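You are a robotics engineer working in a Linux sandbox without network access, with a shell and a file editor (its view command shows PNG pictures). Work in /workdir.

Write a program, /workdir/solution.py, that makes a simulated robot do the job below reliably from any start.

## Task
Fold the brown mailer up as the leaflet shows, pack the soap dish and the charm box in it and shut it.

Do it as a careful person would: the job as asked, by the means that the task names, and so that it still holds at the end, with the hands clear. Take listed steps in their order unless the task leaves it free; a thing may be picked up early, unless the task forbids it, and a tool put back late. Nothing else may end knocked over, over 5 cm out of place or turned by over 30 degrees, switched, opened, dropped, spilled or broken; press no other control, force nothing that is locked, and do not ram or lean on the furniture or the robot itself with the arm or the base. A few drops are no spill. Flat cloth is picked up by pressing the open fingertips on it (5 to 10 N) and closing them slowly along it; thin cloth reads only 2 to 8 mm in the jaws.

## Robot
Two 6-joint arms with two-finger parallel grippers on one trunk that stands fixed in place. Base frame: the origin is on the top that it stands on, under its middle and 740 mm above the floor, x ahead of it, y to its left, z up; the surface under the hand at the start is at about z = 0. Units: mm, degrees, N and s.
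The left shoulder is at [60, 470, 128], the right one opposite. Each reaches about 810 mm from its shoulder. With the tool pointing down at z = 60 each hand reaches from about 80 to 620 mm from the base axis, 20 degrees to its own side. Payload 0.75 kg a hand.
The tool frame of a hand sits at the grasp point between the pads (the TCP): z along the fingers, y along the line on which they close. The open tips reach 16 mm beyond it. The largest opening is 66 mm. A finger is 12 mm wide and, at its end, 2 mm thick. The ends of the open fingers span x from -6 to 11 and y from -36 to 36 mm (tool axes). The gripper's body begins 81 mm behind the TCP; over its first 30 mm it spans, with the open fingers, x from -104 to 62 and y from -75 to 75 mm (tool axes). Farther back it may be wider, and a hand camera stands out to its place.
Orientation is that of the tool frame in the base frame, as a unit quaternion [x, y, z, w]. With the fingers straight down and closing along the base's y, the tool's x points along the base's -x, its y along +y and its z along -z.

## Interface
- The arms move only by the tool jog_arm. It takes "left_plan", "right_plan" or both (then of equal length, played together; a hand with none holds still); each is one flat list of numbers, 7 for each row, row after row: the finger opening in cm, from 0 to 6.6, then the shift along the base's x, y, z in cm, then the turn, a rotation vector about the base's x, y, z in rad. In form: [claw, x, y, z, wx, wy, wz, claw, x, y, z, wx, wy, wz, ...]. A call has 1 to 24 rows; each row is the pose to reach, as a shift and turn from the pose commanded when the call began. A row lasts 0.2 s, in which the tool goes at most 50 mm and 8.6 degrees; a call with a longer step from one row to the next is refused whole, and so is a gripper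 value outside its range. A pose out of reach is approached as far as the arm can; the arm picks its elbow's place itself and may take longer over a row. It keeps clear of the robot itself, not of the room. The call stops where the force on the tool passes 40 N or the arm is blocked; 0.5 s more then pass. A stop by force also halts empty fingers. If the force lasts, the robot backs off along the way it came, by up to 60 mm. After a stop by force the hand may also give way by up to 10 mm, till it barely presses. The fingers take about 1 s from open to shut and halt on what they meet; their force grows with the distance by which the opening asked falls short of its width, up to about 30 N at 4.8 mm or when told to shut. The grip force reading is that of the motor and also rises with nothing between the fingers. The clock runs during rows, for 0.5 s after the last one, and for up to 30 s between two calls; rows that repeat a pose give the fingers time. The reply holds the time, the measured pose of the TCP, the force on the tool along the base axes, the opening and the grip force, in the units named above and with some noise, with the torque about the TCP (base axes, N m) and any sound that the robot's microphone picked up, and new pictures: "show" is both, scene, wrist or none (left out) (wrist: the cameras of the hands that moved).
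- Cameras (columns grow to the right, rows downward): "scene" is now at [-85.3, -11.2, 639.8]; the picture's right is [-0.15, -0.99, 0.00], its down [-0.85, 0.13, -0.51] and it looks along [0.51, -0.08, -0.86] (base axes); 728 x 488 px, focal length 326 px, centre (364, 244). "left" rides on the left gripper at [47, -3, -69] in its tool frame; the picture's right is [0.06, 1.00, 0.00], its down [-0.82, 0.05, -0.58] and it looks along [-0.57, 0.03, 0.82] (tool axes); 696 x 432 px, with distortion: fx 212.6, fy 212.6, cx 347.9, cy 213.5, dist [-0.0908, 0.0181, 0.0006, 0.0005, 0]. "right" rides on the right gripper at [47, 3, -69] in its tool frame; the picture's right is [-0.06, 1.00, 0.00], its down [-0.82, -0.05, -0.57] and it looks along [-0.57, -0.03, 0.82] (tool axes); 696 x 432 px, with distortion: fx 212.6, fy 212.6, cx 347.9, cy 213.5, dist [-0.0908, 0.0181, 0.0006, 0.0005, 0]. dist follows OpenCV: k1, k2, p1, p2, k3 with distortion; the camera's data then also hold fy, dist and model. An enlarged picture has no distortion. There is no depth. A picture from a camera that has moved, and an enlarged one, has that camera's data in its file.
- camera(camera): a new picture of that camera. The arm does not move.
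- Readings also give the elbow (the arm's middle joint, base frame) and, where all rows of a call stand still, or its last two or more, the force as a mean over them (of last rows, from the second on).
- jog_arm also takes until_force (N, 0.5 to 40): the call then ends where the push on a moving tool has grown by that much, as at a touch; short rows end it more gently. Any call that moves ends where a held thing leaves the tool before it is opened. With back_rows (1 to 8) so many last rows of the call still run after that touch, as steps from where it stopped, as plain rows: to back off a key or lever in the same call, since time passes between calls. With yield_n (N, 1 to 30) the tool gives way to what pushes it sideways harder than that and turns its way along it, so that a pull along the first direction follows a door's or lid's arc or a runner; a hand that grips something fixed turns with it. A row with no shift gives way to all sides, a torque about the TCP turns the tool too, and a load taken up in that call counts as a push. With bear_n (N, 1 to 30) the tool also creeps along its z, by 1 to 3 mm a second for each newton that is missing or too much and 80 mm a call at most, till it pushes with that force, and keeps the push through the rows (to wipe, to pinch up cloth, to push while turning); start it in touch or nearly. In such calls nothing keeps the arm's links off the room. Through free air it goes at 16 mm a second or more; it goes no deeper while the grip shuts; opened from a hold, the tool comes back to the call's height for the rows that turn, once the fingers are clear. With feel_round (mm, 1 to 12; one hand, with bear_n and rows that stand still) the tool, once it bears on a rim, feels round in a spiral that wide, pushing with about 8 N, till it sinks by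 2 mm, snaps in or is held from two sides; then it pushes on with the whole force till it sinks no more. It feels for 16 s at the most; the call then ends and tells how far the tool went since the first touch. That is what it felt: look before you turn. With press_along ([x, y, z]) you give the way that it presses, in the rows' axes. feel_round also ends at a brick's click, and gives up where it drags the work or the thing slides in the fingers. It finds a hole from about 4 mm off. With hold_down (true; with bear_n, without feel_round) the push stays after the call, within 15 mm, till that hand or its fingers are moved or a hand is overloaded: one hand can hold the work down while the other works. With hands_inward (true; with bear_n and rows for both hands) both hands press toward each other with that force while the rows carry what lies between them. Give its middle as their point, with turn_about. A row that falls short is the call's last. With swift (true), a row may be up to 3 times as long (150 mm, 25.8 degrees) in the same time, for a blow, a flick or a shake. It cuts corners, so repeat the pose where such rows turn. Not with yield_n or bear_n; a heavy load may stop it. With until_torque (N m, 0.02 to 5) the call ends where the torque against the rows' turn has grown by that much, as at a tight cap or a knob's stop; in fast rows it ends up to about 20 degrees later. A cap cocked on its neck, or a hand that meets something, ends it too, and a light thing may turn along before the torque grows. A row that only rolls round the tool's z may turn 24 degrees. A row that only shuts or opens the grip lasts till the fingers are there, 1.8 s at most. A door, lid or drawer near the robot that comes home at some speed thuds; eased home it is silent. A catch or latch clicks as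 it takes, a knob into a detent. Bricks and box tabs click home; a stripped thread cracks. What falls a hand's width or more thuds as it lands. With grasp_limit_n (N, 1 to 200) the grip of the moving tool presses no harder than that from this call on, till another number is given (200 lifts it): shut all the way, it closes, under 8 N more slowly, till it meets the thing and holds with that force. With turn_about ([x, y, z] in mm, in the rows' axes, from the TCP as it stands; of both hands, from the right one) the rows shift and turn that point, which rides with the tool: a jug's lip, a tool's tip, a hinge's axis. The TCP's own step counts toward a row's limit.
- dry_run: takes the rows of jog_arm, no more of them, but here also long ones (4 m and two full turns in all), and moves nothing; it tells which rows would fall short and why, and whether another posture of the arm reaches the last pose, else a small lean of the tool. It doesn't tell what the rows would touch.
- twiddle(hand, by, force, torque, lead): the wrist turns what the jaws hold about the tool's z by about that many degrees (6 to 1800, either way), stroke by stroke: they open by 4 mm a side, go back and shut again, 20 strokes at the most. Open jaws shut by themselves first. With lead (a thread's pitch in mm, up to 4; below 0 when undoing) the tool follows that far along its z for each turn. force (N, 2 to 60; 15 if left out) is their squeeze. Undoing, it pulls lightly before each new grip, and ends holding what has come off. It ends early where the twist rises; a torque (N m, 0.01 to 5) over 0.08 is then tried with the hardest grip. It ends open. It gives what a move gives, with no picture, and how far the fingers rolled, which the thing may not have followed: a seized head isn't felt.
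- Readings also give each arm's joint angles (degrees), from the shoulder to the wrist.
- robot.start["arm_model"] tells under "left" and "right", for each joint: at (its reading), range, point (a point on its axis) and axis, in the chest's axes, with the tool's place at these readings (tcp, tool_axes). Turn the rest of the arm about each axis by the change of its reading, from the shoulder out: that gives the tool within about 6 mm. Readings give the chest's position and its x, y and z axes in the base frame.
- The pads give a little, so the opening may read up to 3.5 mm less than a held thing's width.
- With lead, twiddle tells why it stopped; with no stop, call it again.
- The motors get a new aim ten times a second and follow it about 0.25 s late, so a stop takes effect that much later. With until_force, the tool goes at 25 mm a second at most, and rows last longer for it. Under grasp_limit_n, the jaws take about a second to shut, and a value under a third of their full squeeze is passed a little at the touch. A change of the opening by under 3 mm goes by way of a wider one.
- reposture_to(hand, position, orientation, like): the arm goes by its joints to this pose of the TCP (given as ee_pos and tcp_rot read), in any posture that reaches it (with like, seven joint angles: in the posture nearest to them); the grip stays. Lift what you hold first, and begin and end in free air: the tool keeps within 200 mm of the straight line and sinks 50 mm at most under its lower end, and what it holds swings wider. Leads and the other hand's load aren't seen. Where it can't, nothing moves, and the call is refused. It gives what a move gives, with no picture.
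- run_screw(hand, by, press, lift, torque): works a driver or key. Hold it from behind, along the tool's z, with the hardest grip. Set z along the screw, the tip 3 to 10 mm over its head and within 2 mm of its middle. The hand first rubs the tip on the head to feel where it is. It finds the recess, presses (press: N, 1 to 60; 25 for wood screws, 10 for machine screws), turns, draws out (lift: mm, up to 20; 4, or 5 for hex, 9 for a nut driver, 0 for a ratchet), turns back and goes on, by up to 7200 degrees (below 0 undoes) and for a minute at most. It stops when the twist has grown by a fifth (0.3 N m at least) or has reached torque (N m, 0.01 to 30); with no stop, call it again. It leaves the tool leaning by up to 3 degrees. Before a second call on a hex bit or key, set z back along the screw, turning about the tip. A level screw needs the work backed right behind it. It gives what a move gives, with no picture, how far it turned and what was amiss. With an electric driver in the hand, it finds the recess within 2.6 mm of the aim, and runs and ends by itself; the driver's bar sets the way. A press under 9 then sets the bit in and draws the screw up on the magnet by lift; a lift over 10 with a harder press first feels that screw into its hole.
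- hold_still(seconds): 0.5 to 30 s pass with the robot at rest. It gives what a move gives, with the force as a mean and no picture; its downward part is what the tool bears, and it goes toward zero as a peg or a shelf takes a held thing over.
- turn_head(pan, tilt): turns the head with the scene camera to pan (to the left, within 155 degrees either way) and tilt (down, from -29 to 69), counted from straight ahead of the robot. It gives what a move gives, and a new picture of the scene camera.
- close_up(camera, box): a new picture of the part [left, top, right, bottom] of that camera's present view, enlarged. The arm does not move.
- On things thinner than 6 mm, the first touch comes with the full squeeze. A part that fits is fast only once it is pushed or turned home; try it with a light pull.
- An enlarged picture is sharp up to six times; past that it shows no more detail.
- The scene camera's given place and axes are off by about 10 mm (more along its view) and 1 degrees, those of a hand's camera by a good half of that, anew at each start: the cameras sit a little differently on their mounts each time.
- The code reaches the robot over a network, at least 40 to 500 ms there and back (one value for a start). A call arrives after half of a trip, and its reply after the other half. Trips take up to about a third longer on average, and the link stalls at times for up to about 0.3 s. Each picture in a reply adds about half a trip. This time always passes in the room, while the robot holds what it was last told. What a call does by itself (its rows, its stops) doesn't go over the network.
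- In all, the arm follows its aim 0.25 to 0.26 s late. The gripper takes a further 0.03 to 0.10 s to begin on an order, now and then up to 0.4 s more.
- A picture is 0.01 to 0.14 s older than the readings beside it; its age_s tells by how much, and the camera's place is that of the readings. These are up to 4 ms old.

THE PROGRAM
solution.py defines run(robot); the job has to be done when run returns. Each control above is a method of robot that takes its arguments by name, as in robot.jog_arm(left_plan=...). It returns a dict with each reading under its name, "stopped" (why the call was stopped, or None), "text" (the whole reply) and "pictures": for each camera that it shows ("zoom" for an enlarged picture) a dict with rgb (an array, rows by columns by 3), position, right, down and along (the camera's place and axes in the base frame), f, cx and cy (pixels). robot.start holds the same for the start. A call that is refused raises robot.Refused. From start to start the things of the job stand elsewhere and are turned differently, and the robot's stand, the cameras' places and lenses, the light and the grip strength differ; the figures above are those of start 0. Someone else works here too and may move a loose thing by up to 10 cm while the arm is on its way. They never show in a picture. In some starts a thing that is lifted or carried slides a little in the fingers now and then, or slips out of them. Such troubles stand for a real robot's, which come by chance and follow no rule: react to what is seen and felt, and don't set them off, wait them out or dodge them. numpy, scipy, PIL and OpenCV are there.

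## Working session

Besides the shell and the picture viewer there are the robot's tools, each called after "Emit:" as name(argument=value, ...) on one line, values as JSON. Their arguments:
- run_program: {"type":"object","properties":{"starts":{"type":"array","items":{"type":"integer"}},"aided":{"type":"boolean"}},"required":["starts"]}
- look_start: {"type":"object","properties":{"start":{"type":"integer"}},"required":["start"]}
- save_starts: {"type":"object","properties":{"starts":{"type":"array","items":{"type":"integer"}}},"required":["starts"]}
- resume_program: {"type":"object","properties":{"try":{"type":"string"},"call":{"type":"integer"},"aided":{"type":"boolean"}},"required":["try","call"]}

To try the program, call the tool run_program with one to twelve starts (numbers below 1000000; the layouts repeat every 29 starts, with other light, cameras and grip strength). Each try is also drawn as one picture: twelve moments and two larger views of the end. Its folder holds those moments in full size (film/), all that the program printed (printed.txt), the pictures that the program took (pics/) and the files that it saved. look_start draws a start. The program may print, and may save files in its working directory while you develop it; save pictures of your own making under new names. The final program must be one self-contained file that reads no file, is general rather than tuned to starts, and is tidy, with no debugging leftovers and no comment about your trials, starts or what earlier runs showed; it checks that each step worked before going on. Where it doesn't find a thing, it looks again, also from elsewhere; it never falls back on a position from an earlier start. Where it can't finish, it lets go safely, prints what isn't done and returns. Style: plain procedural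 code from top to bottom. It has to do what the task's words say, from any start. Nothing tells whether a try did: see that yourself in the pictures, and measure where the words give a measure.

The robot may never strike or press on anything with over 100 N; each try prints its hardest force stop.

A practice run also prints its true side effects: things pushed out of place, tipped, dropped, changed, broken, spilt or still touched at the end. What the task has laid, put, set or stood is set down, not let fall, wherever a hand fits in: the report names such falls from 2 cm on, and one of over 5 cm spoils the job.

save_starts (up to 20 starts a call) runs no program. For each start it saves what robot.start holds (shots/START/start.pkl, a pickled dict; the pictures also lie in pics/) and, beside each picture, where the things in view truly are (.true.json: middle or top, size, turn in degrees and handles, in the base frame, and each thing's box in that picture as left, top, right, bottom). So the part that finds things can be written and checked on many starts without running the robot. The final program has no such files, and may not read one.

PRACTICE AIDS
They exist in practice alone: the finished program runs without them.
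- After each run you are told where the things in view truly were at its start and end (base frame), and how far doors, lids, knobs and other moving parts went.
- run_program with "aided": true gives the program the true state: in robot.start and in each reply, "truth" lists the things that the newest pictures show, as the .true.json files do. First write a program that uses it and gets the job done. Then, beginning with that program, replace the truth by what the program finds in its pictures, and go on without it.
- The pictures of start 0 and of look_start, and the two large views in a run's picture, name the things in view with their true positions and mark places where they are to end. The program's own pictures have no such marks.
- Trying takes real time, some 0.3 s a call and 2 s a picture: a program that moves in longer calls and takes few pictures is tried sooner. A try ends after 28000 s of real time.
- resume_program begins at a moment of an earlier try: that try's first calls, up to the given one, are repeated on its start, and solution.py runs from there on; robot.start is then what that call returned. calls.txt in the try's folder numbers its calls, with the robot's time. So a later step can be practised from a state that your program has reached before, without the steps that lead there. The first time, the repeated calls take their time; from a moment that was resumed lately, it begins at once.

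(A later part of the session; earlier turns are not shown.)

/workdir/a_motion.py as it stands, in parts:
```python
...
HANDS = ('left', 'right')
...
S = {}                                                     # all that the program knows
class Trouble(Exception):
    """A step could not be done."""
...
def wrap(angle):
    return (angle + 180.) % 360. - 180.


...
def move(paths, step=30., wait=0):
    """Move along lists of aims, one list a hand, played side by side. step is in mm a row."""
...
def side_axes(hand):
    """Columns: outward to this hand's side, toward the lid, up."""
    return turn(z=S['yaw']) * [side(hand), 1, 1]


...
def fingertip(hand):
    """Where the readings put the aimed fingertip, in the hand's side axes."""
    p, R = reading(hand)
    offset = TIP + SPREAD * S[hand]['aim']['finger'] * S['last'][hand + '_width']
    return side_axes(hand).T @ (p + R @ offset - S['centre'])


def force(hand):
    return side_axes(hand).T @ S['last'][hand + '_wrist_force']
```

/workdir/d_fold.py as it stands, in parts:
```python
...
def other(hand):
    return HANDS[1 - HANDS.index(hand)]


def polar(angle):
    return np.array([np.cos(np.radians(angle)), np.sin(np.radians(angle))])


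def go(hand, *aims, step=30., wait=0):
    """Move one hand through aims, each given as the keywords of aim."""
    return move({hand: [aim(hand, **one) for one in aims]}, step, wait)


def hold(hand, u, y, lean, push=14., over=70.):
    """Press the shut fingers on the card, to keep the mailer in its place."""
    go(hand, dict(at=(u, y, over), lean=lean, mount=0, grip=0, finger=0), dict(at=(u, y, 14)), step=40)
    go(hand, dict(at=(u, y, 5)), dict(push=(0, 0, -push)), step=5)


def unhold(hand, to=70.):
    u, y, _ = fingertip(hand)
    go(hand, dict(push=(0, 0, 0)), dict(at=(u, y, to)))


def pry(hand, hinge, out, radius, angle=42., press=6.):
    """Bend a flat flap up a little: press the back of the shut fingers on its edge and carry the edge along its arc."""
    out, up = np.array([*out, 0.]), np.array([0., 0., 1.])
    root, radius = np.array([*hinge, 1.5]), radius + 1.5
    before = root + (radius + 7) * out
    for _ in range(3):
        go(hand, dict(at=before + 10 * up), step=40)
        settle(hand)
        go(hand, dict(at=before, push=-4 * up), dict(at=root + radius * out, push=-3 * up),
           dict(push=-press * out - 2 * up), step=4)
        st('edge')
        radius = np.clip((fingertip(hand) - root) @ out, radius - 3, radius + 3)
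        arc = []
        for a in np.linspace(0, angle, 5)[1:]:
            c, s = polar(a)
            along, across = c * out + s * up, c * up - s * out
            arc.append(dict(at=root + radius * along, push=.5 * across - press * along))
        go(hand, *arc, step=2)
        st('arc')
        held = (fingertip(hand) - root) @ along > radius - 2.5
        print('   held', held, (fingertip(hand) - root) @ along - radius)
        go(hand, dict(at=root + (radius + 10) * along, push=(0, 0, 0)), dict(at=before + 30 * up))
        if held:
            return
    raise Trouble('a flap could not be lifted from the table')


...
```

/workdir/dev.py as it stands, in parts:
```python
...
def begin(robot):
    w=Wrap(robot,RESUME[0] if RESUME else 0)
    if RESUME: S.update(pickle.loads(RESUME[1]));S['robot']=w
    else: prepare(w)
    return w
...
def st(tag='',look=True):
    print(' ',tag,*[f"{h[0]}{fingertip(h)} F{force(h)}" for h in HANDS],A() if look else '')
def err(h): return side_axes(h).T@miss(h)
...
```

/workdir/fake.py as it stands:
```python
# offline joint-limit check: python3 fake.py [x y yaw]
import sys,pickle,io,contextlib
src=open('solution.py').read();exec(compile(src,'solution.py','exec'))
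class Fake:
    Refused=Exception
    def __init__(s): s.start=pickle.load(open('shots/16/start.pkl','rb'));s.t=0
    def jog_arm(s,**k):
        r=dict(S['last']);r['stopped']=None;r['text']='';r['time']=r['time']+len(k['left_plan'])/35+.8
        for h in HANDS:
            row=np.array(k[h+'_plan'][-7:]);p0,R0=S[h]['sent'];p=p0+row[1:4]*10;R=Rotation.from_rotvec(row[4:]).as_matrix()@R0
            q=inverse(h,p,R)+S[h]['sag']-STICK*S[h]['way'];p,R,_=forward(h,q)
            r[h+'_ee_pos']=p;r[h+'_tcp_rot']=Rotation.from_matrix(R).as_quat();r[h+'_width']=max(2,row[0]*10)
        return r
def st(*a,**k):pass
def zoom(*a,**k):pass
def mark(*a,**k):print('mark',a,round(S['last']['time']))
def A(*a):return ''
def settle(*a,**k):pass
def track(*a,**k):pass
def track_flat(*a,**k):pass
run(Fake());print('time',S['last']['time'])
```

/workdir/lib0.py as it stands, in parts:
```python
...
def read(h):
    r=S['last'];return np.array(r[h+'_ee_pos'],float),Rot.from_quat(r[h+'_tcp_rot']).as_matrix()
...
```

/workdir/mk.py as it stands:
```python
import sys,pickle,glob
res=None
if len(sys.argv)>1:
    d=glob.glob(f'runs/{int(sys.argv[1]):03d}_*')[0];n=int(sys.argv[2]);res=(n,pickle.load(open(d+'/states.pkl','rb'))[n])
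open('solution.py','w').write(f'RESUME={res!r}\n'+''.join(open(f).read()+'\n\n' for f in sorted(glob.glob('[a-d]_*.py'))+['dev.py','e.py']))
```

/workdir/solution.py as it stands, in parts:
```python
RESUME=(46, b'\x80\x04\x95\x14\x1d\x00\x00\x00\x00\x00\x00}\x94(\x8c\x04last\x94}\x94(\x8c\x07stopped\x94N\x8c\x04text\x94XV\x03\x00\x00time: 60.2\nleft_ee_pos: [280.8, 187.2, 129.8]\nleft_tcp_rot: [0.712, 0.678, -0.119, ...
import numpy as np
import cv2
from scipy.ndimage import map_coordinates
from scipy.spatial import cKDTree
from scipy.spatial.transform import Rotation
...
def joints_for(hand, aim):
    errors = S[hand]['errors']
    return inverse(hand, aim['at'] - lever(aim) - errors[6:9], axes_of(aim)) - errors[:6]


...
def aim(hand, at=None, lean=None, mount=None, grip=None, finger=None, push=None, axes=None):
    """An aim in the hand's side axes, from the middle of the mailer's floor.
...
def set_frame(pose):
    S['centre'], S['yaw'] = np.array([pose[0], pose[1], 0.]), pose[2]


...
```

Emit:
resume_program(try="036_start16", call=46, aided=true)

```text
start 16: the program ran to its end; ended at 97 s after 27 calls; force stops 0; side effects: mailer lid is still touched; picture: runs/041_start16/film.png
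truly, at the start (base frame, mm): brown mailer middle [215.0, -18.0, 2.0], turned 88.0 degrees; soap dish middle [146.0, 312.0, 9.0], turned -58.0 degrees; brown mailer inside top [211.0, -18.0, 3.0], turned 88.0 degrees; charm box middle [223.0, -353.0, 9.0], turned 34.0 degrees; brown mailer right front ear middle [303.0, 89.0, 2.0], turned to -0.0 degrees (shut 90.0, open 0.0); brown mailer right outer wall middle [219.0, 100.0, 2.0], turned to -0.0 degrees (shut 90.0, open 0.0); brown mailer right wall top middle [219.0, 132.0, 2.0], turned to 0.0 degrees (shut 90.0, open 0.0); brown mailer right inner wall middle [220.0, 165.0, 2.0], turned to 0.0 degrees (shut 90.0, open 0.0); brown mailer front wall middle [301.0, -21.0, 2.0], turned to 0.0 degrees (shut 90.0, open 0.0); brown mailer left front ear middle [296.0, -131.0, 2.0], turned to -0.0 degrees (shut 90.0, open 0.0); brown mailer right back ear middle [134.0, 94.0, 2.0], turned to 0.0 degrees (shut 90.0, open 0.0); brown mailer left wall top middle [211.0, -169.0, 2.0], turned to 0.0 degrees (shut 90.0, open 0.0); brown mailer left outer wall middle [212.0, -136.0, 2.0], turned to -0.0 degrees (shut 90.0, open 0.0); brown mailer left inner wall middle [210.0, -201.0, 2.0], turned to 0.0 degrees (shut 90.0, open 0.0); brown mailer back wall middle [129.0, -16.0, 2.0], turned to -0.0 degrees (shut 90.0, open 0.0); brown mailer left back ear middle [127.0, -126.0, 2.0], turned to 0.0 degrees (shut 90.0, open 0.0)
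truly, at the end (base frame, mm): brown mailer middle [326.0, 3.0, 2.0], turned 94.0 degrees; soap dish middle [146.0, 312.0, 9.0], turned -58.0 degrees; brown mailer inside top [322.0, 3.0, 3.0], turned 94.0 degrees; charm box middle [223.0, -353.0, 9.0], turned 34.0 degrees; brown mailer right lid wing middle [148.0, 89.0, 2.0], turned to 0.1 degrees (shut 90.0, open 0.0); brown mailer lid middle [156.0, -10.0, 1.0], turned to 0.1 degrees (shut 90.0, open 0.0); brown mailer back wall middle [240.0, -3.0, 2.0], turned to -0.2 degrees (shut 90.0, open 0.0); brown mailer left lid wing middle [163.0, -108.0, 2.0], turned to 0.4 degrees (shut 90.0, open 0.0); brown mailer right back ear middle [234.0, 106.0, 2.0], turned to 0.1 degrees (shut 90.0, open 0.0); brown mailer left back ear middle [250.0, -113.0, 2.0], turned to 0.2 degrees (shut 90.0, open 0.0); brown mailer tuck flap middle [76.0, -15.0, 2.0], turned to 0.1 degrees (shut 90.0, open 0.0); brown mailer right outer wall middle [318.0, 121.0, 2.0], turned to 0.0 degrees (shut 90.0, open 0.0); brown mailer left outer wall middle [335.0, -115.0, 2.0], turned to 0.1 degrees (shut 90.0, open 0.0); brown mailer right wall top middle [315.0, 153.0, 2.0], turned to 0.4 degrees (shut 90.0, open 0.0); brown mailer right inner wall middle [313.0, 186.0, 2.0], turned to -0.0 degrees (shut 90.0, open 0.0); brown mailer left wall top middle [337.0, -148.0, 2.0], turned to 0.5 degrees (shut 90.0, open 0.0)
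truly, parts that move: brown mailer right front ear turns from 90 (shut) to 0 (open) degrees: -0 at the start, -0 to -0 on the way, 0 at the end; brown mailer right outer wall turns from 90 (shut) to 0 (open) degrees: -0 at the start, -0 to -0 on the way, 0 at the end; brown mailer right wall top turns from 90 (shut) to 0 (open) degrees: 0 at the start, 0 to 0.4 on the way, 0.4 at the end; brown mailer right inner wall turns from 90 (shut) to 0 (open) degrees: 0 at the start, 0 to 0 on the way, -0 at the end; brown mailer front wall turns from 90 (shut) to 0 (open) degrees: 0 at the start, 0 to 0 on the way, 0 at the end; brown mailer left front ear turns from 90 (shut) to 0 (open) degrees: -0 at the start, -0 to 0.1 on the way, 0.1 at the end; brown mailer right back ear turns from 90 (shut) to 0 (open) degrees: 0 at the start, 0 to 0.1 on the way, 0.1 at the end; brown mailer left wall top turns from 90 (shut) to 0 (open) degrees: 0 at the start, 0 to 0.6 on the way, 0.5 at the end
  hold l[141.3 180.5  69.9] F[-0.2  0.3  0. ] r[ 24.9 151.7   4.7] F[ 2.4  0.4 18.1]  [(325, 2, 2, 90.0, 0)]
  edge l[129.  181.    0.2] F[7.8 0.4 0.3] r[ 24.9 151.7   4.7] F[ 3.5 -0.3 18.5]  [(325, 2, 2, 90.0, 0)]
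  arc l[108.4 182.7  41. ] F[ 0.1  0.5 -0.9] r[ 24.9 151.7   4.7] F[ 2.1 -0.4 17.2]  [(325, 2, 2, 90.0, 0)]
   held True -1.992509007441761
  pried l[135.6 181.9  31.5] F[-1.8 -0.5 -1.4] r[ 24.9 151.7   4.8] F[ 3.5  0.1 17.9]  [(325, 2, 2, 90.0, 0)]
  12 l[127.7 180.1   0.8] F[16.8  0.7 11.3] r[ 25.3 151.6   4.6] F[ 6.1  0.8 20.3]  [(325, 2, 2, 90.0, 0)]
  22 l[127.5 180.5   2.1] F[11.5 -0.1  0.6] r[ 25.4 151.2   4.7] F[ 3.6 -0.1 20.2]  [(325, 2, 2, 90.0, 0)]
  35 l[125.7 180.    5.1] F[19.5  0.4 -1. ] r[ 26.9 151.2   4.6] F[ 8.7 -0.2 22. ] rlwg=3 [(325, 2, 2, 90.0, 0)]
  46 l[122.  182.2   5.9] F[27.5  1.2  1.4] r[ 29.8 150.5   4.7] F[15.3  0.4 25.8] rlwg=4 [(325, 1, 2, 91.0, 0)]
  55 l[116.6 185.2   3.5] F[27.   2.5  2.2] r[ 31.5 148.4   4.7] F[16.3 -0.8 25.5]  [(326, 2, 2, 93.0, 0)]
  grip l[ 92.  181.2  20.5] F[-0.9 -0.8  0.2] r[ 30.4 147.1   4.7] F[ 9.2 -0.6 21.5]  [(326, 3, 2, 94.0, 0)]
0.0 26.0
```

```bash
cd /workdir; cat > e.py <<'E'
def wings():
    r=S['robot'].camera(camera='scene');o={t['name'][13:]:t['now'] for t in r['truth'] if 'now' in t}
    return '%5.1f'%(o.get('right lid wing',-99))
def run(robot):
    robot=begin(robot)
    h,o='left','right'
    go(h,dict(at=(140,181,70),lean=(20,-12),mount=-90,grip=0,finger=0))
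    hold(o,25,150,(28,-20),10)
    for lean,grip,press in(((20,-5),0,6),((8,-10),40,5)):
        R=50.6+1.5*(grip==0);root=np.array([76.4,181,1.5])
        go(h,dict(at=(138,181,14),lean=lean,grip=grip,finger=-1));settle(h)
        go(h,dict(at=(135,181,1.5),push=(0,0,-4)),dict(at=(R+76.4,181,1.5),push=(0,0,-3)),dict(push=(-press,0,-2)),step=4)
        print(lean,grip,press,fingertip(h),force(h))
        for a in(4,8,11,14,17,20,24,28,34,40):
            al=np.insert(polar(a),1,0);ac=np.insert(polar(a+90),1,0)
            go(h,dict(at=root+R*al,push=.5*ac-press*al),step=2);print('    ',a,fingertip(h),'r %.1f'%np.linalg.norm((fingertip(h)-root)[[0,2]]),force(h),wings())
        go(h,dict(at=(138,181,40),push=(0,0,0)));print(wings())
E
python3 mk.py 36 46
```

```text
(no output)
```

Emit:
resume_program(try="036_start16", call=46, aided=true)

```text
start 16: the program ran to its end; ended at 114 s after 53 calls; force stops 0; side effects: mailer lid is still touched; picture: runs/042_start16/film.png
truly, at the start (base frame, mm): brown mailer middle [215.0, -18.0, 2.0], turned 88.0 degrees; soap dish middle [146.0, 312.0, 9.0], turned -58.0 degrees; brown mailer inside top [211.0, -18.0, 3.0], turned 88.0 degrees; charm box middle [223.0, -353.0, 9.0], turned 34.0 degrees; brown mailer right front ear middle [303.0, 89.0, 2.0], turned to -0.0 degrees (shut 90.0, open 0.0); brown mailer right outer wall middle [219.0, 100.0, 2.0], turned to -0.0 degrees (shut 90.0, open 0.0); brown mailer right wall top middle [219.0, 132.0, 2.0], turned to 0.0 degrees (shut 90.0, open 0.0); brown mailer right inner wall middle [220.0, 165.0, 2.0], turned to 0.0 degrees (shut 90.0, open 0.0); brown mailer front wall middle [301.0, -21.0, 2.0], turned to 0.0 degrees (shut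 90.0, open 0.0); brown mailer left front ear middle [296.0, -131.0, 2.0], turned to -0.0 degrees (shut 90.0, open 0.0); brown mailer right back ear middle [134.0, 94.0, 2.0], turned to 0.0 degrees (shut 90.0, open 0.0); brown mailer left wall top middle [211.0, -169.0, 2.0], turned to 0.0 degrees (shut 90.0, open 0.0); brown mailer left outer wall middle [212.0, -136.0, 2.0], turned to -0.0 degrees (shut 90.0, open 0.0); brown mailer left inner wall middle [210.0, -201.0, 2.0], turned to 0.0 degrees (shut 90.0, open 0.0); brown mailer back wall middle [129.0, -16.0, 2.0], turned to -0.0 degrees (shut 90.0, open 0.0); brown mailer left back ear middle [127.0, -126.0, 2.0], turned to 0.0 degrees (shut 90.0, open 0.0)
truly, at the end (base frame, mm): brown mailer middle [325.0, 2.0, 2.0], turned 90.0 degrees; soap dish middle [146.0, 312.0, 9.0], turned -58.0 degrees; brown mailer inside top [321.0, 2.0, 3.0], turned 90.0 degrees; charm box middle [223.0, -353.0, 9.0], turned 34.0 degrees; brown mailer lid middle [154.0, 3.0, 1.0], turned to 0.1 degrees (shut 90.0, open 0.0); brown mailer right lid wing middle [154.0, 100.0, 9.0], turned to 19.9 degrees (shut 90.0, open 0.0); brown mailer back wall middle [239.0, 2.0, 2.0], turned to -0.1 degrees (shut 90.0, open 0.0); brown mailer left lid wing middle [153.0, -96.0, 2.0], turned to 0.2 degrees (shut 90.0, open 0.0); brown mailer left back ear middle [240.0, -107.0, 2.0], turned to 0.1 degrees (shut 90.0, open 0.0); brown mailer right back ear middle [240.0, 112.0, 2.0], turned to 0.1 degrees (shut 90.0, open 0.0); brown mailer tuck flap middle [74.0, 3.0, 2.0], turned to 0.1 degrees (shut 90.0, open 0.0); brown mailer left outer wall middle [324.0, -116.0, 2.0], turned to 0.0 degrees (shut 90.0, open 0.0); brown mailer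 right outer wall middle [325.0, 120.0, 2.0], turned to 0.0 degrees (shut 90.0, open 0.0); brown mailer right wall top middle [325.0, 153.0, 2.0], turned to 0.4 degrees (shut 90.0, open 0.0); brown mailer left wall top middle [324.0, -149.0, 2.0], turned to 0.5 degrees (shut 90.0, open 0.0); brown mailer right inner wall middle [325.0, 185.0, 2.0], turned to -0.0 degrees (shut 90.0, open 0.0)
truly, parts that move: brown mailer right front ear turns from 90 (shut) to 0 (open) degrees: -0 at the start, -0 to -0 on the way, 0 at the end; brown mailer right outer wall turns from 90 (shut) to 0 (open) degrees: -0 at the start, -0 to -0 on the way, 0 at the end; brown mailer right wall top turns from 90 (shut) to 0 (open) degrees: 0 at the start, 0 to 0.4 on the way, 0.4 at the end; brown mailer right inner wall turns from 90 (shut) to 0 (open) degrees: 0 at the start, 0 to 0 on the way, -0 at the end; brown mailer front wall turns from 90 (shut) to 0 (open) degrees: 0 at the start, 0 to 0 on the way, 0 at the end; brown mailer left front ear turns from 90 (shut) to 0 (open) degrees: -0 at the start, -0 to 0.1 on the way, 0.1 at the end; brown mailer right back ear turns from 90 (shut) to 0 (open) degrees: 0 at the start, 0 to 0.1 on the way, 0.1 at the end; brown mailer left wall top turns from 90 (shut) to 0 (open) degrees: 0 at the start, 0 to 0.6 on the way, 0.5 at the end
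(20, -5) 0 6 [129.  180.4   0.6] [11.4  0.7  1.1]
     4 [128.7 179.2   3.2] r 52.4 [ 9.9 -0.  -1.8]   2.4
     8 [118.2 180.4  13.4] r 43.5 [ 0.4 -0.3 -2.4]   1.1
     11 [118.1 180.4  16.5] r 44.3 [-0.   0.3 -0.6]   1.1
     14 [117.8 180.7  18.6] r 44.8 [ 0.5 -0.1 -2.2]   1.1
     17 [116.9 180.7  20.4] r 44.7 [-0.3 -0.2 -1.1]   1.1
     20 [115.9 180.8  22.9] r 44.9 [-0.1 -0.3 -2.3]   1.1
     24 [114.9 182.1  26.7] r 46.0 [ 0.4 -0.4 -1.4]   1.1
     28 [114.  182.1  28.3] r 46.2 [ 0.5 -0.3 -1.6]   1.1
     34 [113.2 182.   32.1] r 47.8 [ 0.5  0.1 -1.4]   1.1
     40 [110.6 181.9  36.7] r 49.1 [-0.4 -0.  -0.7]   1.1
  1.1
(8, -10) 40 5 [128.2 181.    0.4] [12.3  0.3  6. ]
     4 [128.  180.9   0.8] r 51.6 [ 9.  -1.3 -2.8]   1.5
     8 [128.1 181.1   2.9] r 51.7 [ 9.5  0.2 -2.5]   3.8
     11 [128.  181.    4.6] r 51.6 [ 9.8 -0.  -2.7]   5.8
     14 [127.5 181.2   7.3] r 51.4 [ 9.4  0.7 -2.2]   9.2
     17 [127.1 181.1   9.8] r 51.4 [ 9.  -1.  -1.5]  12.1
     20 [126.6 181.1  12.4] r 51.4 [10.8  0.1 -0.9]  15.0
     24 [125.4 181.   16.5] r 51.2 [ 9.9 -0.  -0.6]  20.1
     28 [124.3 181.2  19.9] r 51.3 [9.8 0.6 0.2]  23.9
     34 [122.  181.   24.6] r 51.1 [11.5  1.4  2. ]  30.6
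     40 [115.5 180.8  31.1] r 49.0 [ 7.6 -0.1  1.6]  47.4
 19.9
```

```bash
cd /workdir; python3 - <<'E'
s=open('d_fold.py').read()
s=s.replace("angle=42., press=6.):","angle=42., press=5.):").replace("go(hand, *arc, step=2)","go(hand, *arc, step=3)").replace("radius + 1.5\n","radius + .5\n").replace("press the back of the shut fingers on its edge","press a finger's pad on its edge")
open('d_fold.py','w').write(s)
E
cat > e.py <<'E'
U=np.array([1.,0,0])
def wing_frame(b,l,e,rho,d,alpha):
    hinge=np.array([76.4,56.5,2])+59*np.r_[0,polar(b)]
    r,n=np.r_[0,polar(b+l)],np.r_[0,polar(b+l+90)]
    c,s=polar(e);w=c*U+s*n;c,s=polar(alpha)
    return hinge+rho*r+d*w,(c*w+s*r,s*w-c*r)
def run(robot):
    robot=begin(robot)
    h,o='left','right'
    al=-10;E=55;rho=66
    go(h,dict(at=(140,181,70),lean=(8,-10),mount=-90,grip=40,finger=-1))
    hold(o,25,150,(28,-20),10);st('hold')
    pry(h,(76.4,181),(1,0),50.6,angle=40);st('pried')
    _,ax=wing_frame(0,0,E,rho,0,al)
    go(h,dict(at=(140,181,10),axes=ax,grip=30,finger=-1));settle(h);go(h,dict(at=(134,181,2),push=(0,0,-2)))
    for w,s in((12,10),(22,12),(35,16),(46,21),(55,26)):
        p=np.array([76.4,181,2])+50.6*np.insert(polar(w),1,0)-s*np.insert(polar(E),1,0)
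        go(h,dict(at=p,push=(-1,0,.5*(w>15))),step=5);st(w)
    go(h,dict(grip=0,push=(0,0,0)),wait=3);st('grip');print(S['last']['left_width'],S['last']['left_finger_force'])
    if S['last']['left_width']<1: return
    zoom((60,170,20),150)
    unhold(o);hold(o,50,10,(25,-15),10);mark('gripped')
    for b,l,e,al in((15,2,54,5),(35,4,48,25),(60,5,38,42),(85,5,22,52),(85,0,0,55),(85,0,-22,55),(85,0,0,55),(95,-15,0,55),(105,-30,0,55),(115,-45,0,55)):
        p,ax=wing_frame(b,l,e,rho,30,al)
        p=p-6*ax[0]
        f=(40+1.2*b)/125
        go(h,dict(at=p,axes=ax,push=f*np.r_[0,polar(b+90)]),step=12);print(err(h),S['last']['left_width'],S['last']['left_wrist_torque']);st((b,l,e))
        if b in(60,115):zoom((0,60,40),300)
    mark('over')
E
python3 mk.py 36 46
```

```text
(no output)
```

Emit:
resume_program(try="036_start16", call=46, aided=true)

```text
start 16: the program ran to its end; ended at 137 s after 59 calls; force stops 0; side effects: mailer is still touched; picture: runs/043_start16/film.png
truly, at the start (base frame, mm): brown mailer middle [215.0, -18.0, 2.0], turned 88.0 degrees; soap dish middle [146.0, 312.0, 9.0], turned -58.0 degrees; brown mailer inside top [211.0, -18.0, 3.0], turned 88.0 degrees; charm box middle [223.0, -353.0, 9.0], turned 34.0 degrees; brown mailer right front ear middle [303.0, 89.0, 2.0], turned to -0.0 degrees (shut 90.0, open 0.0); brown mailer right outer wall middle [219.0, 100.0, 2.0], turned to -0.0 degrees (shut 90.0, open 0.0); brown mailer right wall top middle [219.0, 132.0, 2.0], turned to 0.0 degrees (shut 90.0, open 0.0); brown mailer right inner wall middle [220.0, 165.0, 2.0], turned to 0.0 degrees (shut 90.0, open 0.0); brown mailer front wall middle [301.0, -21.0, 2.0], turned to 0.0 degrees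 (shut 90.0, open 0.0); brown mailer left front ear middle [296.0, -131.0, 2.0], turned to -0.0 degrees (shut 90.0, open 0.0); brown mailer right back ear middle [134.0, 94.0, 2.0], turned to 0.0 degrees (shut 90.0, open 0.0); brown mailer left wall top middle [211.0, -169.0, 2.0], turned to 0.0 degrees (shut 90.0, open 0.0); brown mailer left outer wall middle [212.0, -136.0, 2.0], turned to -0.0 degrees (shut 90.0, open 0.0); brown mailer left inner wall middle [210.0, -201.0, 2.0], turned to 0.0 degrees (shut 90.0, open 0.0); brown mailer back wall middle [129.0, -16.0, 2.0], turned to -0.0 degrees (shut 90.0, open 0.0); brown mailer left back ear middle [127.0, -126.0, 2.0], turned to 0.0 degrees (shut 90.0, open 0.0)
truly, at the end (base frame, mm): brown mailer middle [377.0, -8.0, 2.0], turned 62.0 degrees; soap dish middle [146.0, 312.0, 9.0], turned -58.0 degrees; brown mailer inside top [373.0, -6.0, 3.0], turned 62.0 degrees; charm box middle [223.0, -353.0, 9.0], turned 34.0 degrees; brown mailer right lid wing middle [288.0, 141.0, 74.0], turned to 56.7 degrees (shut 90.0, open 0.0); brown mailer left outer wall middle [321.0, -112.0, 2.0], turned to 0.6 degrees (shut 90.0, open 0.0); brown mailer left back ear middle [255.0, -67.0, 19.0], turned to 1.2 degrees (shut 90.0, open 0.0); brown mailer left wall top middle [305.0, -141.0, 2.0], turned to 0.6 degrees (shut 90.0, open 0.0); brown mailer lid middle [240.0, 65.0, 57.0], turned to -15.2 degrees (shut 90.0, open 0.0); brown mailer back wall middle [306.0, 30.0, 19.0], turned to 36.6 degrees (shut 90.0, open 0.0); brown mailer left front ear middle [399.0, -145.0, 1.0], turned to -0.2 degrees (shut 90.0, open 0.0); brown mailer tuck flap middle [174.0, 101.0, 86.0], turned to 0.3 degrees (shut 90.0, open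 0.0); brown mailer front wall middle [452.0, -49.0, 2.0], turned to -0.0 degrees (shut 90.0, open 0.0); brown mailer left inner wall middle [290.0, -169.0, 3.0], turned to 0.0 degrees (shut 90.0, open 0.0); brown mailer right back ear middle [359.0, 126.0, 18.0], turned to -0.1 degrees (shut 90.0, open 0.0); brown mailer left lid wing middle [193.0, -21.0, 57.0], turned to -1.3 degrees (shut 90.0, open 0.0)
truly, parts that move: brown mailer right front ear turns from 90 (shut) to 0 (open) degrees: -0 at the start, -0 to -0 on the way, 0 at the end; brown mailer right outer wall turns from 90 (shut) to 0 (open) degrees: -0 at the start, -0 to -0 on the way, 0 at the end; brown mailer right wall top turns from 90 (shut) to 0 (open) degrees: 0 at the start, 0 to 0.4 on the way, 0.4 at the end; brown mailer right inner wall turns from 90 (shut) to 0 (open) degrees: 0 at the start, 0 to 0 on the way, -0 at the end; brown mailer front wall turns from 90 (shut) to 0 (open) degrees: 0 at the start, 0 to 0.1 on the way, -0 at the end; brown mailer left front ear turns from 90 (shut) to 0 (open) degrees: -0 at the start, -0.2 to 0.3 on the way, -0.2 at the end; brown mailer right back ear turns from 90 (shut) to 0 (open) degrees: 0 at the start, -0.1 to 0.1 on the way, -0.1 at the end; brown mailer left wall top turns from 90 (shut) to 0 (open) degrees: 0 at the start, 0 to 0.7 on the way, 0.6 at the end
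1.2  17.5] F[ 2.9  0.1 -2.5] r[ 24.8 152.    4.7] F[ 2.2 -0.2 17.7] rlwg=38 [(325, 2, 2, 90.0, 0)]
  46 l[101.  181.3  19.6] F[ 4.2  1.3 -0.3] r[ 24.8 152.    4.7] F[ 3.5  0.9 17.5] rlwg=47 [(325, 2, 2, 90.0, 0)]
  55 l[ 93.5 181.5  19.9] F[ 5.6  1.4 -0.2] r[ 24.7 152.    4.7] F[ 1.6  0.6 18. ] rlwg=57 [(325, 2, 2, 90.0, 0)]
  grip l[ 92.9 181.9  20.3] F[-1.1 -0.3  0.6] r[ 24.8 152.    4.7] F[ 3.8 -0.2 18.5] rlwg=56 [(325, 2, 2, 90.0, 0)]
1.7 33.2
MARK 79 gripped t 103.1
[ 0.6  4.8 -4.2] 2.2 [-0.07, 0.14, -0.36]
  (15, 2, 54) l[ 92.1 175.4  50.2] F[-0.3  0.3 -4.5] r[51.3  9.5  6.1] F[ 1.1  1.2 17.8] bw=11 low=3 rlwg=52 [(326, 4, 5, 90.0, 2)]
[-0.7  9.4 -5. ] 2.2 [-0.2, 0.12, -0.42]
  (35, 4, 48) l[ 93.  152.6  84.4] F[ 1.4  3.4 -2. ] r[51.3  9.6  5.8] F[ 2.1  0.1 18.1] bw=28 low=2 l=6 rlwg=49 [(325, 4, 4, 91.0, 2)]
[-1.4  7.5 -2.6] 2.2 [-0.2, 0.15, -0.35]
  (60, 5, 38) l[ 95.9 106.3 112.9] F[7.8 5.4 2. ] r[51.6  9.1  5. ] F[ 2.5  1.1 18. ] bw=56 l=8 rlwg=42 [(324, 4, 2, 92.0, 0)]
[0.1 1.4 0.4] 1.7 [-0.31, 0.06, -0.28]
  (85, 5, 22) l[101.3  54.  122.5] F[8.7 5.6 4.1] r[52.3  8.6  5.1] F[ 3.7  1.  21.1] bw=85 llwg=-4 l=5 rlwg=26 [(325, 3, 2, 92.0, 0)]
[ 0.7 -0.8  0.2] 1.7 [-0.27, 0.13, -0.16]
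  (85, 0, 0) l[103.6  67.  121.8] F[2.  1.9 1.6] r[52.9  7.7  5.1] F[ 2.6  1.3 17.3] bw=84 l=3 rlwg=2 [(327, 3, 2, 91.0, 0)]
   WARN left ['limit'] [-64.  -9. 126.   0.  24. 171.] at [101.1  76.4 120.8]
   WARN left ['limit', 'jump'] [ -64.   -9.  127.    2.   23. -174.] at [101.   76.9 120.8]
   | stopped in row 11 (left hand): the held thing left the tool; the commanded pose is now the measured one
[0. 0. 0.] 0.2 [-0.01, -0.08, -0.04]
  (85, 0, -22) l[104.9  74.4 115.2] F[ 0.2 -0.7 -0.4] r[56.9 -9.   5.4] F[0.4 0.4 4.1] bw=37 l=-15 rlwg=57 [(377, -8, 2, 62.0, 0)]
[-0.4 -6.9  2.1] 0.2 [0.02, -0.04, -0.06]
  (85, 0, 0) l[102.5  60.1 123.7] F[ 0.7  0.7 -0.2] r[56.8 -9.1  5.8] F[-0.2  0.5 -0.1] bw=37 l=-15 rlwg=57 [(377, -8, 2, 62.0, 0)]
[ 1.7 -6.7  0. ] 0.2 [0.0, 0.03, -0.03]
  (95, -15, 0) l[104.6  55.2 121. ] F[-1.1 -1.8 -0.5] r[56.8 -9.1  5.8] F[0.2 0.1 0.5] bw=37 l=-15 rlwg=57 [(377, -8, 2, 62.0, 0)]
[ 3.2 -6.5 -0.5] 0.2 [-0.02, 0.03, -0.01]
  (105, -30, 0) l[106.2  50.5 117.5] F[-1.6 -1.8  0.5] r[56.8 -9.1  5.8] F[ 0.5 -0.3 -0.6] bw=37 l=-15 rlwg=57 [(377, -8, 2, 62.0, 0)]
[ 2.8 -5.2 -0.7] 0.2 [0.03, 0.01, -0.02]
  (115, -45, 0) l[105.8  47.2 112.2] F[-1.6 -0.9 -0.3] r[56.7 -9.1  5.8] F[0.7 0.5 0.1] bw=37 l=-15 rlwg=57 [(377, -8, 2, 62.0, 0)]
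MARK 105 over t 135.6
```

```bash
cd /workdir; cat > e.py <<'E'
U=np.array([1.,0,0])
def wing_frame(b,l,e,rho,d,alpha):
    hinge=np.array([76.4,56.5,2])+59*np.r_[0,polar(b)]
    r,n=np.r_[0,polar(b+l)],np.r_[0,polar(b+l+90)]
    c,s=polar(e);w=c*U+s*n;c,s=polar(alpha)
    return hinge+rho*r+d*w,(c*w+s*r,s*w-c*r)
def run(robot):
    robot=begin(robot)
    h,o='left','right'
    rho=66
    unhold(o);hold(o,10,40,(28,-15),14)
    for b,l,e,al in((5,-5,60,-10),(10,-10,65,-10),(20,-20,70,-10),(30,-30,75,-10),(45,-42,75,-10),(60,-55,75,-10),(80,-70,75,-10)):
        p,ax=wing_frame(b,l,e,rho,24.6,al)
        f=(40+1.2*b)/59
        go(h,dict(at=p,axes=ax,push=f*np.r_[0,polar(b+90)]),step=8);print(err(h),S['last']['left_width'],np.round(1000*side_axes(h).T@S['last']['left_wrist_torque']));st((b,l,e))
    zoom((0,60,40),300)
    mark('over')
E
python3 mk.py 43 79; python3 fake.py | grep -v '^\['
```

```text
mark ('over',) 118
time 117.89999999999998
```

Emit:
resume_program(try="043_start16", call=79, aided=true)

```text
start 16: the program ran to its end; ended at 121 s after 19 calls; force stops 0; side effects: mailer is still touched; mailer right dust is still touched; picture: runs/044_start16/film.png
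truly, at the start (base frame, mm): brown mailer middle [215.0, -18.0, 2.0], turned 88.0 degrees; soap dish middle [146.0, 312.0, 9.0], turned -58.0 degrees; brown mailer inside top [211.0, -18.0, 3.0], turned 88.0 degrees; charm box middle [223.0, -353.0, 9.0], turned 34.0 degrees; brown mailer right front ear middle [303.0, 89.0, 2.0], turned to -0.0 degrees (shut 90.0, open 0.0); brown mailer right outer wall middle [219.0, 100.0, 2.0], turned to -0.0 degrees (shut 90.0, open 0.0); brown mailer right wall top middle [219.0, 132.0, 2.0], turned to 0.0 degrees (shut 90.0, open 0.0); brown mailer right inner wall middle [220.0, 165.0, 2.0], turned to 0.0 degrees (shut 90.0, open 0.0); brown mailer front wall middle [301.0, -21.0, 2.0], turned to 0.0 degrees (shut 90.0, open 0.0); brown mailer left front ear middle [296.0, -131.0, 2.0], turned to -0.0 degrees (shut 90.0, open 0.0); brown mailer right back ear middle [134.0, 94.0, 2.0], turned to 0.0 degrees (shut 90.0, open 0.0); brown mailer left wall top middle [211.0, -169.0, 2.0], turned to 0.0 degrees (shut 90.0, open 0.0); brown mailer left outer wall middle [212.0, -136.0, 2.0], turned to -0.0 degrees (shut 90.0, open 0.0); brown mailer left inner wall middle [210.0, -201.0, 2.0], turned to 0.0 degrees (shut 90.0, open 0.0); brown mailer back wall middle [129.0, -16.0, 2.0], turned to -0.0 degrees (shut 90.0, open 0.0); brown mailer left back ear middle [127.0, -126.0, 2.0], turned to 0.0 degrees (shut 90.0, open 0.0)
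truly, at the end (base frame, mm): brown mailer middle [331.0, 0.0, 2.0], turned 88.0 degrees; soap dish middle [146.0, 312.0, 9.0], turned -58.0 degrees; brown mailer inside top [327.0, 0.0, 3.0], turned 88.0 degrees; charm box middle [223.0, -353.0, 9.0], turned 34.0 degrees; brown mailer right lid wing middle [194.0, 87.0, 83.0], turned to 78.5 degrees (shut 90.0, open 0.0); brown mailer back wall middle [250.0, 3.0, 18.0], turned to 34.1 degrees (shut 90.0, open 0.0); brown mailer lid middle [180.0, 6.0, 65.0], turned to -0.9 degrees (shut 90.0, open 0.0); brown mailer left back ear middle [247.0, -107.0, 17.0], turned to 0.1 degrees (shut 90.0, open 0.0); brown mailer right back ear middle [256.0, 113.0, 17.0], turned to 0.1 degrees (shut 90.0, open 0.0); brown mailer left outer wall middle [326.0, -118.0, 2.0], turned to 0.1 degrees (shut 90.0, open 0.0); brown mailer tuck flap middle [113.0, 9.0, 109.0], turned to -0.2 degrees (shut 90.0, open 0.0); brown mailer front wall middle [417.0, -4.0, 2.0], turned to 0.1 degrees (shut 90.0, open 0.0); brown mailer right outer wall middle [336.0, 118.0, 2.0], turned to 0.0 degrees (shut 90.0, open 0.0); brown mailer left wall top middle [325.0, -151.0, 2.0], turned to 0.5 degrees (shut 90.0, open 0.0); brown mailer left lid wing middle [175.0, -93.0, 65.0], turned to 0.2 degrees (shut 90.0, open 0.0); brown mailer left front ear middle [411.0, -113.0, 2.0], turned to 0.1 degrees (shut 90.0, open 0.0)
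truly, parts that move: brown mailer right front ear turns from 90 (shut) to 0 (open) degrees: -0 at the start, -0 to -0 on the way, 0 at the end; brown mailer right outer wall turns from 90 (shut) to 0 (open) degrees: -0 at the start, -0 to -0 on the way, 0 at the end; brown mailer right wall top turns from 90 (shut) to 0 (open) degrees: 0 at the start, 0 to 0.4 on the way, 0.4 at the end; brown mailer right inner wall turns from 90 (shut) to 0 (open) degrees: 0 at the start, 0 to 0 on the way, -0 at the end; brown mailer front wall turns from 90 (shut) to 0 (open) degrees: 0 at the start, 0 to 0.1 on the way, 0.1 at the end; brown mailer left front ear turns from 90 (shut) to 0 (open) degrees: -0 at the start, -0 to 0.1 on the way, 0.1 at the end; brown mailer right back ear turns from 90 (shut) to 0 (open) degrees: 0 at the start, 0 to 0.1 on the way, 0.1 at the end; brown mailer left wall top turns from 90 (shut) to 0 (open) degrees: 0 at the start, 0 to 0.6 on the way, 0.5 at the end
[ 1.5 -0.5 -1.2] 1.7 [ 170.  -19. -100.]
  (5, -5, 60) l[ 91.  180.8  26.8] F[ 1.5 -0.3 -2.1] r[ 9.3 43.   4.9] F[ 0.1  0.4 19.8] bw=4 l=-3 rlwg=60 [(326, 4, 2, 90.0, 0)]
[ 1.3 -0.2 -2.2] 1.7 [ 280.   71. -100.]
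  (10, -10, 65) l[ 88.9 180.5  32. ] F[ 0.9 -1.3 -3.6] r[ 9.3 43.2  4.9] F[-0.2  0.6 20.4] bw=8 l=-6 rlwg=65 [(326, 4, 2, 90.0, 0)]
[ 1.3 -0.1 -3.8] 1.8 [330.  72. 100.]
  (20, -20, 70) l[ 87.  177.8  41.1] F[ 1.2 -0.1 -5.3] r[ 9.3 43.2  4.9] F[ 1.3 -0.  21.2] bw=12 l=-6 rlwg=70 [(326, 4, 2, 90.0, 0)]
[ 1.2  0.7 -4.9] 2.2 [360.  32. 160.]
  (30, -30, 75) l[ 85.1 174.3  50. ] F[ 2.4  0.7 -5.6] r[ 9.3 43.2  4.9] F[ 0.   1.2 21.4] bw=16 l=-7 rlwg=76 [(326, 4, 2, 90.0, 0)]
[ 1.5  3.4 -5.6] 2.0 [400. -48. 290.]
  (45, -42, 75) l[ 85.2 166.3  65.1] F[ 2.8  2.5 -5.9] r[ 9.3 43.1  4.9] F[-0.2 -0.9 20.7] bw=23 l=-7 rlwg=76 [(326, 4, 2, 90.0, 0)]
[ 2.   7.4 -6.9] 2.1 [ 401. -178.  280.]
  (60, -55, 75) l[ 85.8 157.1  75.4] F[ 5.9  6.6 -3.5] r[ 9.4 42.4  4.9] F[ 0.3 -0.4 21.4] bw=28 l=-5 rlwg=77 [(327, 3, 2, 90.0, 0)]
[ 3.6  8.9 -5.5] 2.7 [ 442. -358.  180.]
  (80, -70, 75) l[ 87.7 136.6  89.1] F[10.2  8.2 -0.3] r[11.  38.5  5. ] F[ 1.7 -1.6 21.3] bw=34 rlwg=78 [(331, 0, 2, 88.0, 0)]
MARK 98 over t 119.7
```

```bash
cd /workdir; cat > t9.py <<'E'
src=open('solution.py').read();exec(compile(src,'solution.py','exec'))
S.update(pickle.loads(RESUME[1]))
for pose in((323,0,90),(115,0,-90),(200,0,-90)):
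  set_frame(pose);h='left'
  for sg in(1,-1):
        print(pose,sg)
        for b,l,e,al in((0,0,82,-10),(0,0,55,-10),(15,2,54,5),(35,4,48,25),(60,5,38,42),(85,5,22,52),(110,2,8,58),(132,0,2,60)):
            p,ax=wing_frame(b,l,e,62,24.6,al)
            a={**S[h]['aim'],**aim(h,at=p,axes=(ax[0],sg*ax[1]),grip=0)}
            print('',b,joints_for(h,a)[[0,3,4,5]].round(0),end='')
        print()
E
python3 t9.py
```

```text
(323, 0, 90) 1
 0 [-72. -16.  51. -59.] 0 [-65. -63.  25.  -5.] 15 [-63. -55.  28. -24.] 35 [-60. -46.  31. -46.] 60 [-52. -42.  43. -67.] 85 [-44. -44.  55. -87.] 110 [ -37.  -44.   70. -107.] 132 [ -32.  -48.   86. -118.]
(323, 0, 90) -1
 0 [-72. -16.  51. 120.] 0 [-66. -63.  25. 174.] 15 [-64. -55.  27. 155.] 35 [-61. -46.  30. 132.] 60 [-53. -41.  43. 112.] 85 [-44. -43.  56.  92.] 110 [-38. -44.  70.  73.] 132 [-33. -48.  86.  62.]
(115, 0, -90) 1
 0 [-63.   7.  46. 115.] 0 [-54. -51.  13. 172.] 15 [-54. -43.  17. 173.] 35 [-56. -39.  24. 181.] 60 [-64. -19.  24. 176.] 85 [-78.  14.  24. 162.] 110 [-95.  47.  34. 142.] 132 [-112.   67.   51.  125.]
(115, 0, -90) -1
 0 [-62.   6.  46. -64.] 0 [-53. -51.  14.  -8.] 15 [-54. -43.  18.  -7.] 35 [-55. -39.  25.   1.] 60 [-64. -19.  25.  -4.] 85 [-78.  13.  24. -18.] 110 [-95.  46.  35. -37.] 132 [-112.   67.   51.  -54.]
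(200, 0, -90) 1
 0 [-53.   4.  49. 127.] 0 [-43. -48.  22. 176.] 15 [-43. -45.  26. 182.] 35 [ -44.  -42.   32. -168.] 60 [ -50.  -31.   31. -162.] 85 [ -61.  -11.   23. -162.] 110 [-76.  36.  23. 166.] 132 [-94.  76.  38. 130.]
(200, 0, -90) -1
 0 [-52.   3.  50. -52.] 0 [-43. -48.  22.  -4.] 15 [-43. -44.  27.   1.] 35 [-44. -42.  33.  12.] 60 [-50. -31.  31.  18.] 85 [-61. -11.  24.  18.] 110 [-77.  36.  24. -14.] 132 [-94.  75.  39. -50.]
```

```bash
cd /workdir; python3 - <<'E'
s=open('d_fold.py').read()
a=s.index('def hold');b=s.index('def unhold')
s=s[:a]+'''def away():
    """+1 if the lid lies away from the robot, -1 if toward it."""
    return 1 if wrap(S['yaw']) < 0 else -1


def dwell(seconds):
    """Give a crease time to set."""
    S['last'] = S['robot'].hold_still(seconds=seconds)


def hold(hand, u, y, lean, mount=0, push=10., over=70.):
    """Press the shut fingers on the card, to keep the mailer in its place."""
    go(hand, dict(at=(u, y, over), lean=lean, mount=mount, grip=0, finger=0), dict(at=(u, y, 14)), step=40)
    go(hand, dict(at=(u, y, 5)), dict(push=(0, 0, -push)), step=5)


'''+s[b:]
s+='''

def wing_aim(wall, wing, pivot, along=66., out=24.):
    """The aim of a hand that holds the wing, with the lid in line with the back wall."""
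    r, n = np.r_[0., polar(wall + 2)], np.r_[0., polar(wall + 92)]
    w = polar(wing) @ [(1., 0., 0.), n]
    c, s = polar(pivot)
    up_hand = c * w + s * r
    at = np.r_[76.4, (56.5, 2.) + 59 * polar(wall)] + along * r + (out + 6) * w - 6 * up_hand
    return dict(at=at, axes=(up_hand, away() * (c * r - s * w)))


def raise_back_wall(hand):
    """Take the lid by a wing and swing it, with the back wall, so far over that the wall stays up."""
    helper = other(hand)
    go(hand, dict(at=(140, 181, 70), lean=(8, 10 * away()), mount=90 * away(), grip=40, finger=away()))
    hold(helper, 25, 150, (25, -10))
    pry(hand, (76.4, 181), (1, 0), 50.6, angle=38)
    go(hand, dict(at=(140, 181, 10), axes=wing_aim(0, 52, 12 * away())['axes'], grip=30))
    settle(hand)
    go(hand, dict(at=(134, 181, 2), push=(0, 0, -2)))
    edge = [np.array([76.4, 2.]) + 50.6 * polar(w) - under * polar(52)
            for w, under in ((12, 10), (22, 12), (34, 16), (43, 21), (50, 26))]
    go(hand, *[dict(at=(u, 181, z), push=(-1, 0, 0)) for u, z in edge], step=5)
    go(hand, dict(grip=0, push=(0, 0, 0)), wait=3)
    st('grip')
    if S['last'][hand + '_width'] < 1:
        raise Trouble('the lid could not be taken by its wing')
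    unhold(helper)
    hold(helper, 120, -8 * away(), (45, 15 * away()), 90 * away(), 12)
    mark('gripped')
    for wall, wing, pivot in ((15, 50, 8), (35, 45, 25), (60, 36, 42), (85, 22, 52), (110, 8, 58), (132, 0, 60)):
        go(hand, dict(**wing_aim(wall, wing, pivot), push=(40 + 1.2 * wall) / 125 * np.r_[0, polar(wall + 90)]), step=12)
        st(wall)
    dwell(8)
    st('dwelt')
    go(hand, dict(**wing_aim(110, 0, 60), push=(0, 0, 0)), wing_aim(85, 8, 55), step=12)
    st('back')
    go(hand, dict(grip=30, finger=0), wait=2)
    go(hand, wing_aim(85, 8, 55, along=100, out=80))
    st('free')
    unhold(helper)
'''
open('d_fold.py','w').write(s)
E
cat > e.py <<'E'
def run(robot):
    robot=begin(robot)
    raise_back_wall('left')
    move({h:[aim(h,(200,0,130),(20,0),0,0,0)] for h in HANDS})
    st('done');zoom((0,30,60),300);mark('back wall')
E
sed -i "s/^def track_flat/def dwell(*a):pass\ndef track_flat/" fake.py; sed -i "s/^run(Fake())/if len(sys.argv)>1:\n    _b=begin\n    def begin(r):\n        w=_b(r);set_frame([float(v) for v in sys.argv[1:]]);[S[h]['aim'].update(aim(h,(190,0,110),(20,0),0)) for h in HANDS];return w\nrun(Fake())/" fake.py; python3 mk.py 36 46; python3 fake.py;python3 fake.py 115 0 -90
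```

```text
   held False -4.93870255485546
   held False -4.945804106096212
   held False -4.952774215460096
   WARN left ['jump'] [-74. -21. 134.  -8.  48.  18.] at [187.2  10.1 107.8]
   WARN right ['jump'] [ 74. -23. 135.   6.  50. -22.] at [190.   0. 110.]
   held False -8.017413454783487
   held False -8.023262972173107
   held False -8.029080442060746Traceback (most recent call last):
  File "/workdir/fake.py", line 26, in <module>
    run(Fake());print('time',S['last']['time'])
    ~~~^^^^^^^^
  File "solution.py", line 741, in run
    raise_back_wall('left')
    ~~~~~~~~~~~~~~~^^^^^^^^
  File "solution.py", line 669, in raise_back_wall
    pry(hand, (76.4, 181), (1, 0), 50.6, angle=38)
    ~~~^^^^^^^^^^^^^^^^^^^^^^^^^^^^^^^^^^^^^^^^^^^
  File "solution.py", line 628, in pry
    raise Trouble('a flap could not be lifted from the table')
Trouble: a flap could not be lifted from the table
Traceback (most recent call last):
  File "/workdir/fake.py", line 26, in <module>
    run(Fake());print('time',S['last']['time'])
    ~~~^^^^^^^^
  File "solution.py", line 741, in run
    raise_back_wall('left')
    ~~~~~~~~~~~~~~~^^^^^^^^
  File "solution.py", line 669, in raise_back_wall
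    pry(hand, (76.4, 181), (1, 0), 50.6, angle=38)
    ~~~^^^^^^^^^^^^^^^^^^^^^^^^^^^^^^^^^^^^^^^^^^^
  File "solution.py", line 628, in pry
    raise Trouble('a flap could not be lifted from the table')
Trouble: a flap could not be lifted from the table
```

```bash
cd /workdir; sed -i "s/^def track_flat/def fingertip(h):return side_axes(h).T@(S[h]['aim']['at']-S['centre'])\ndef track_flat/" fake.py; python3 fake.py;python3 fake.py 115 0 -90
```

```text
   held True 1.4210854715202004e-14
mark ('gripped',) 94
   WARN left ['limit'] [-33.  29.  85. -48.  84. 173.] at [103.3 -18.3  94.1]
   WARN left ['limit', 'jump'] [ -33.   30.   84.  -48.   84. -176.] at [103.3 -19.4  93.3]
   WARN left ['limit'] [ -41.   11.  102.  -40.   63. -173.] at [103.3  21.3 115.2]
   WARN left ['limit', 'jump'] [-41.  11. 103. -40.  62. 181.] at [103.3  22.1 115.3]
mark ('back wall',) 147
time 146.60000000000005
   WARN left ['jump'] [-74. -21. 134.  -8.  48.  18.] at [187.2  10.1 107.8]
   WARN right ['jump'] [ 74. -23. 135.   6.  50. -22.] at [190.   0. 110.]
   held True 0.0
mark ('gripped',) 95
mark ('back wall',) 119
time 118.59999999999997
```

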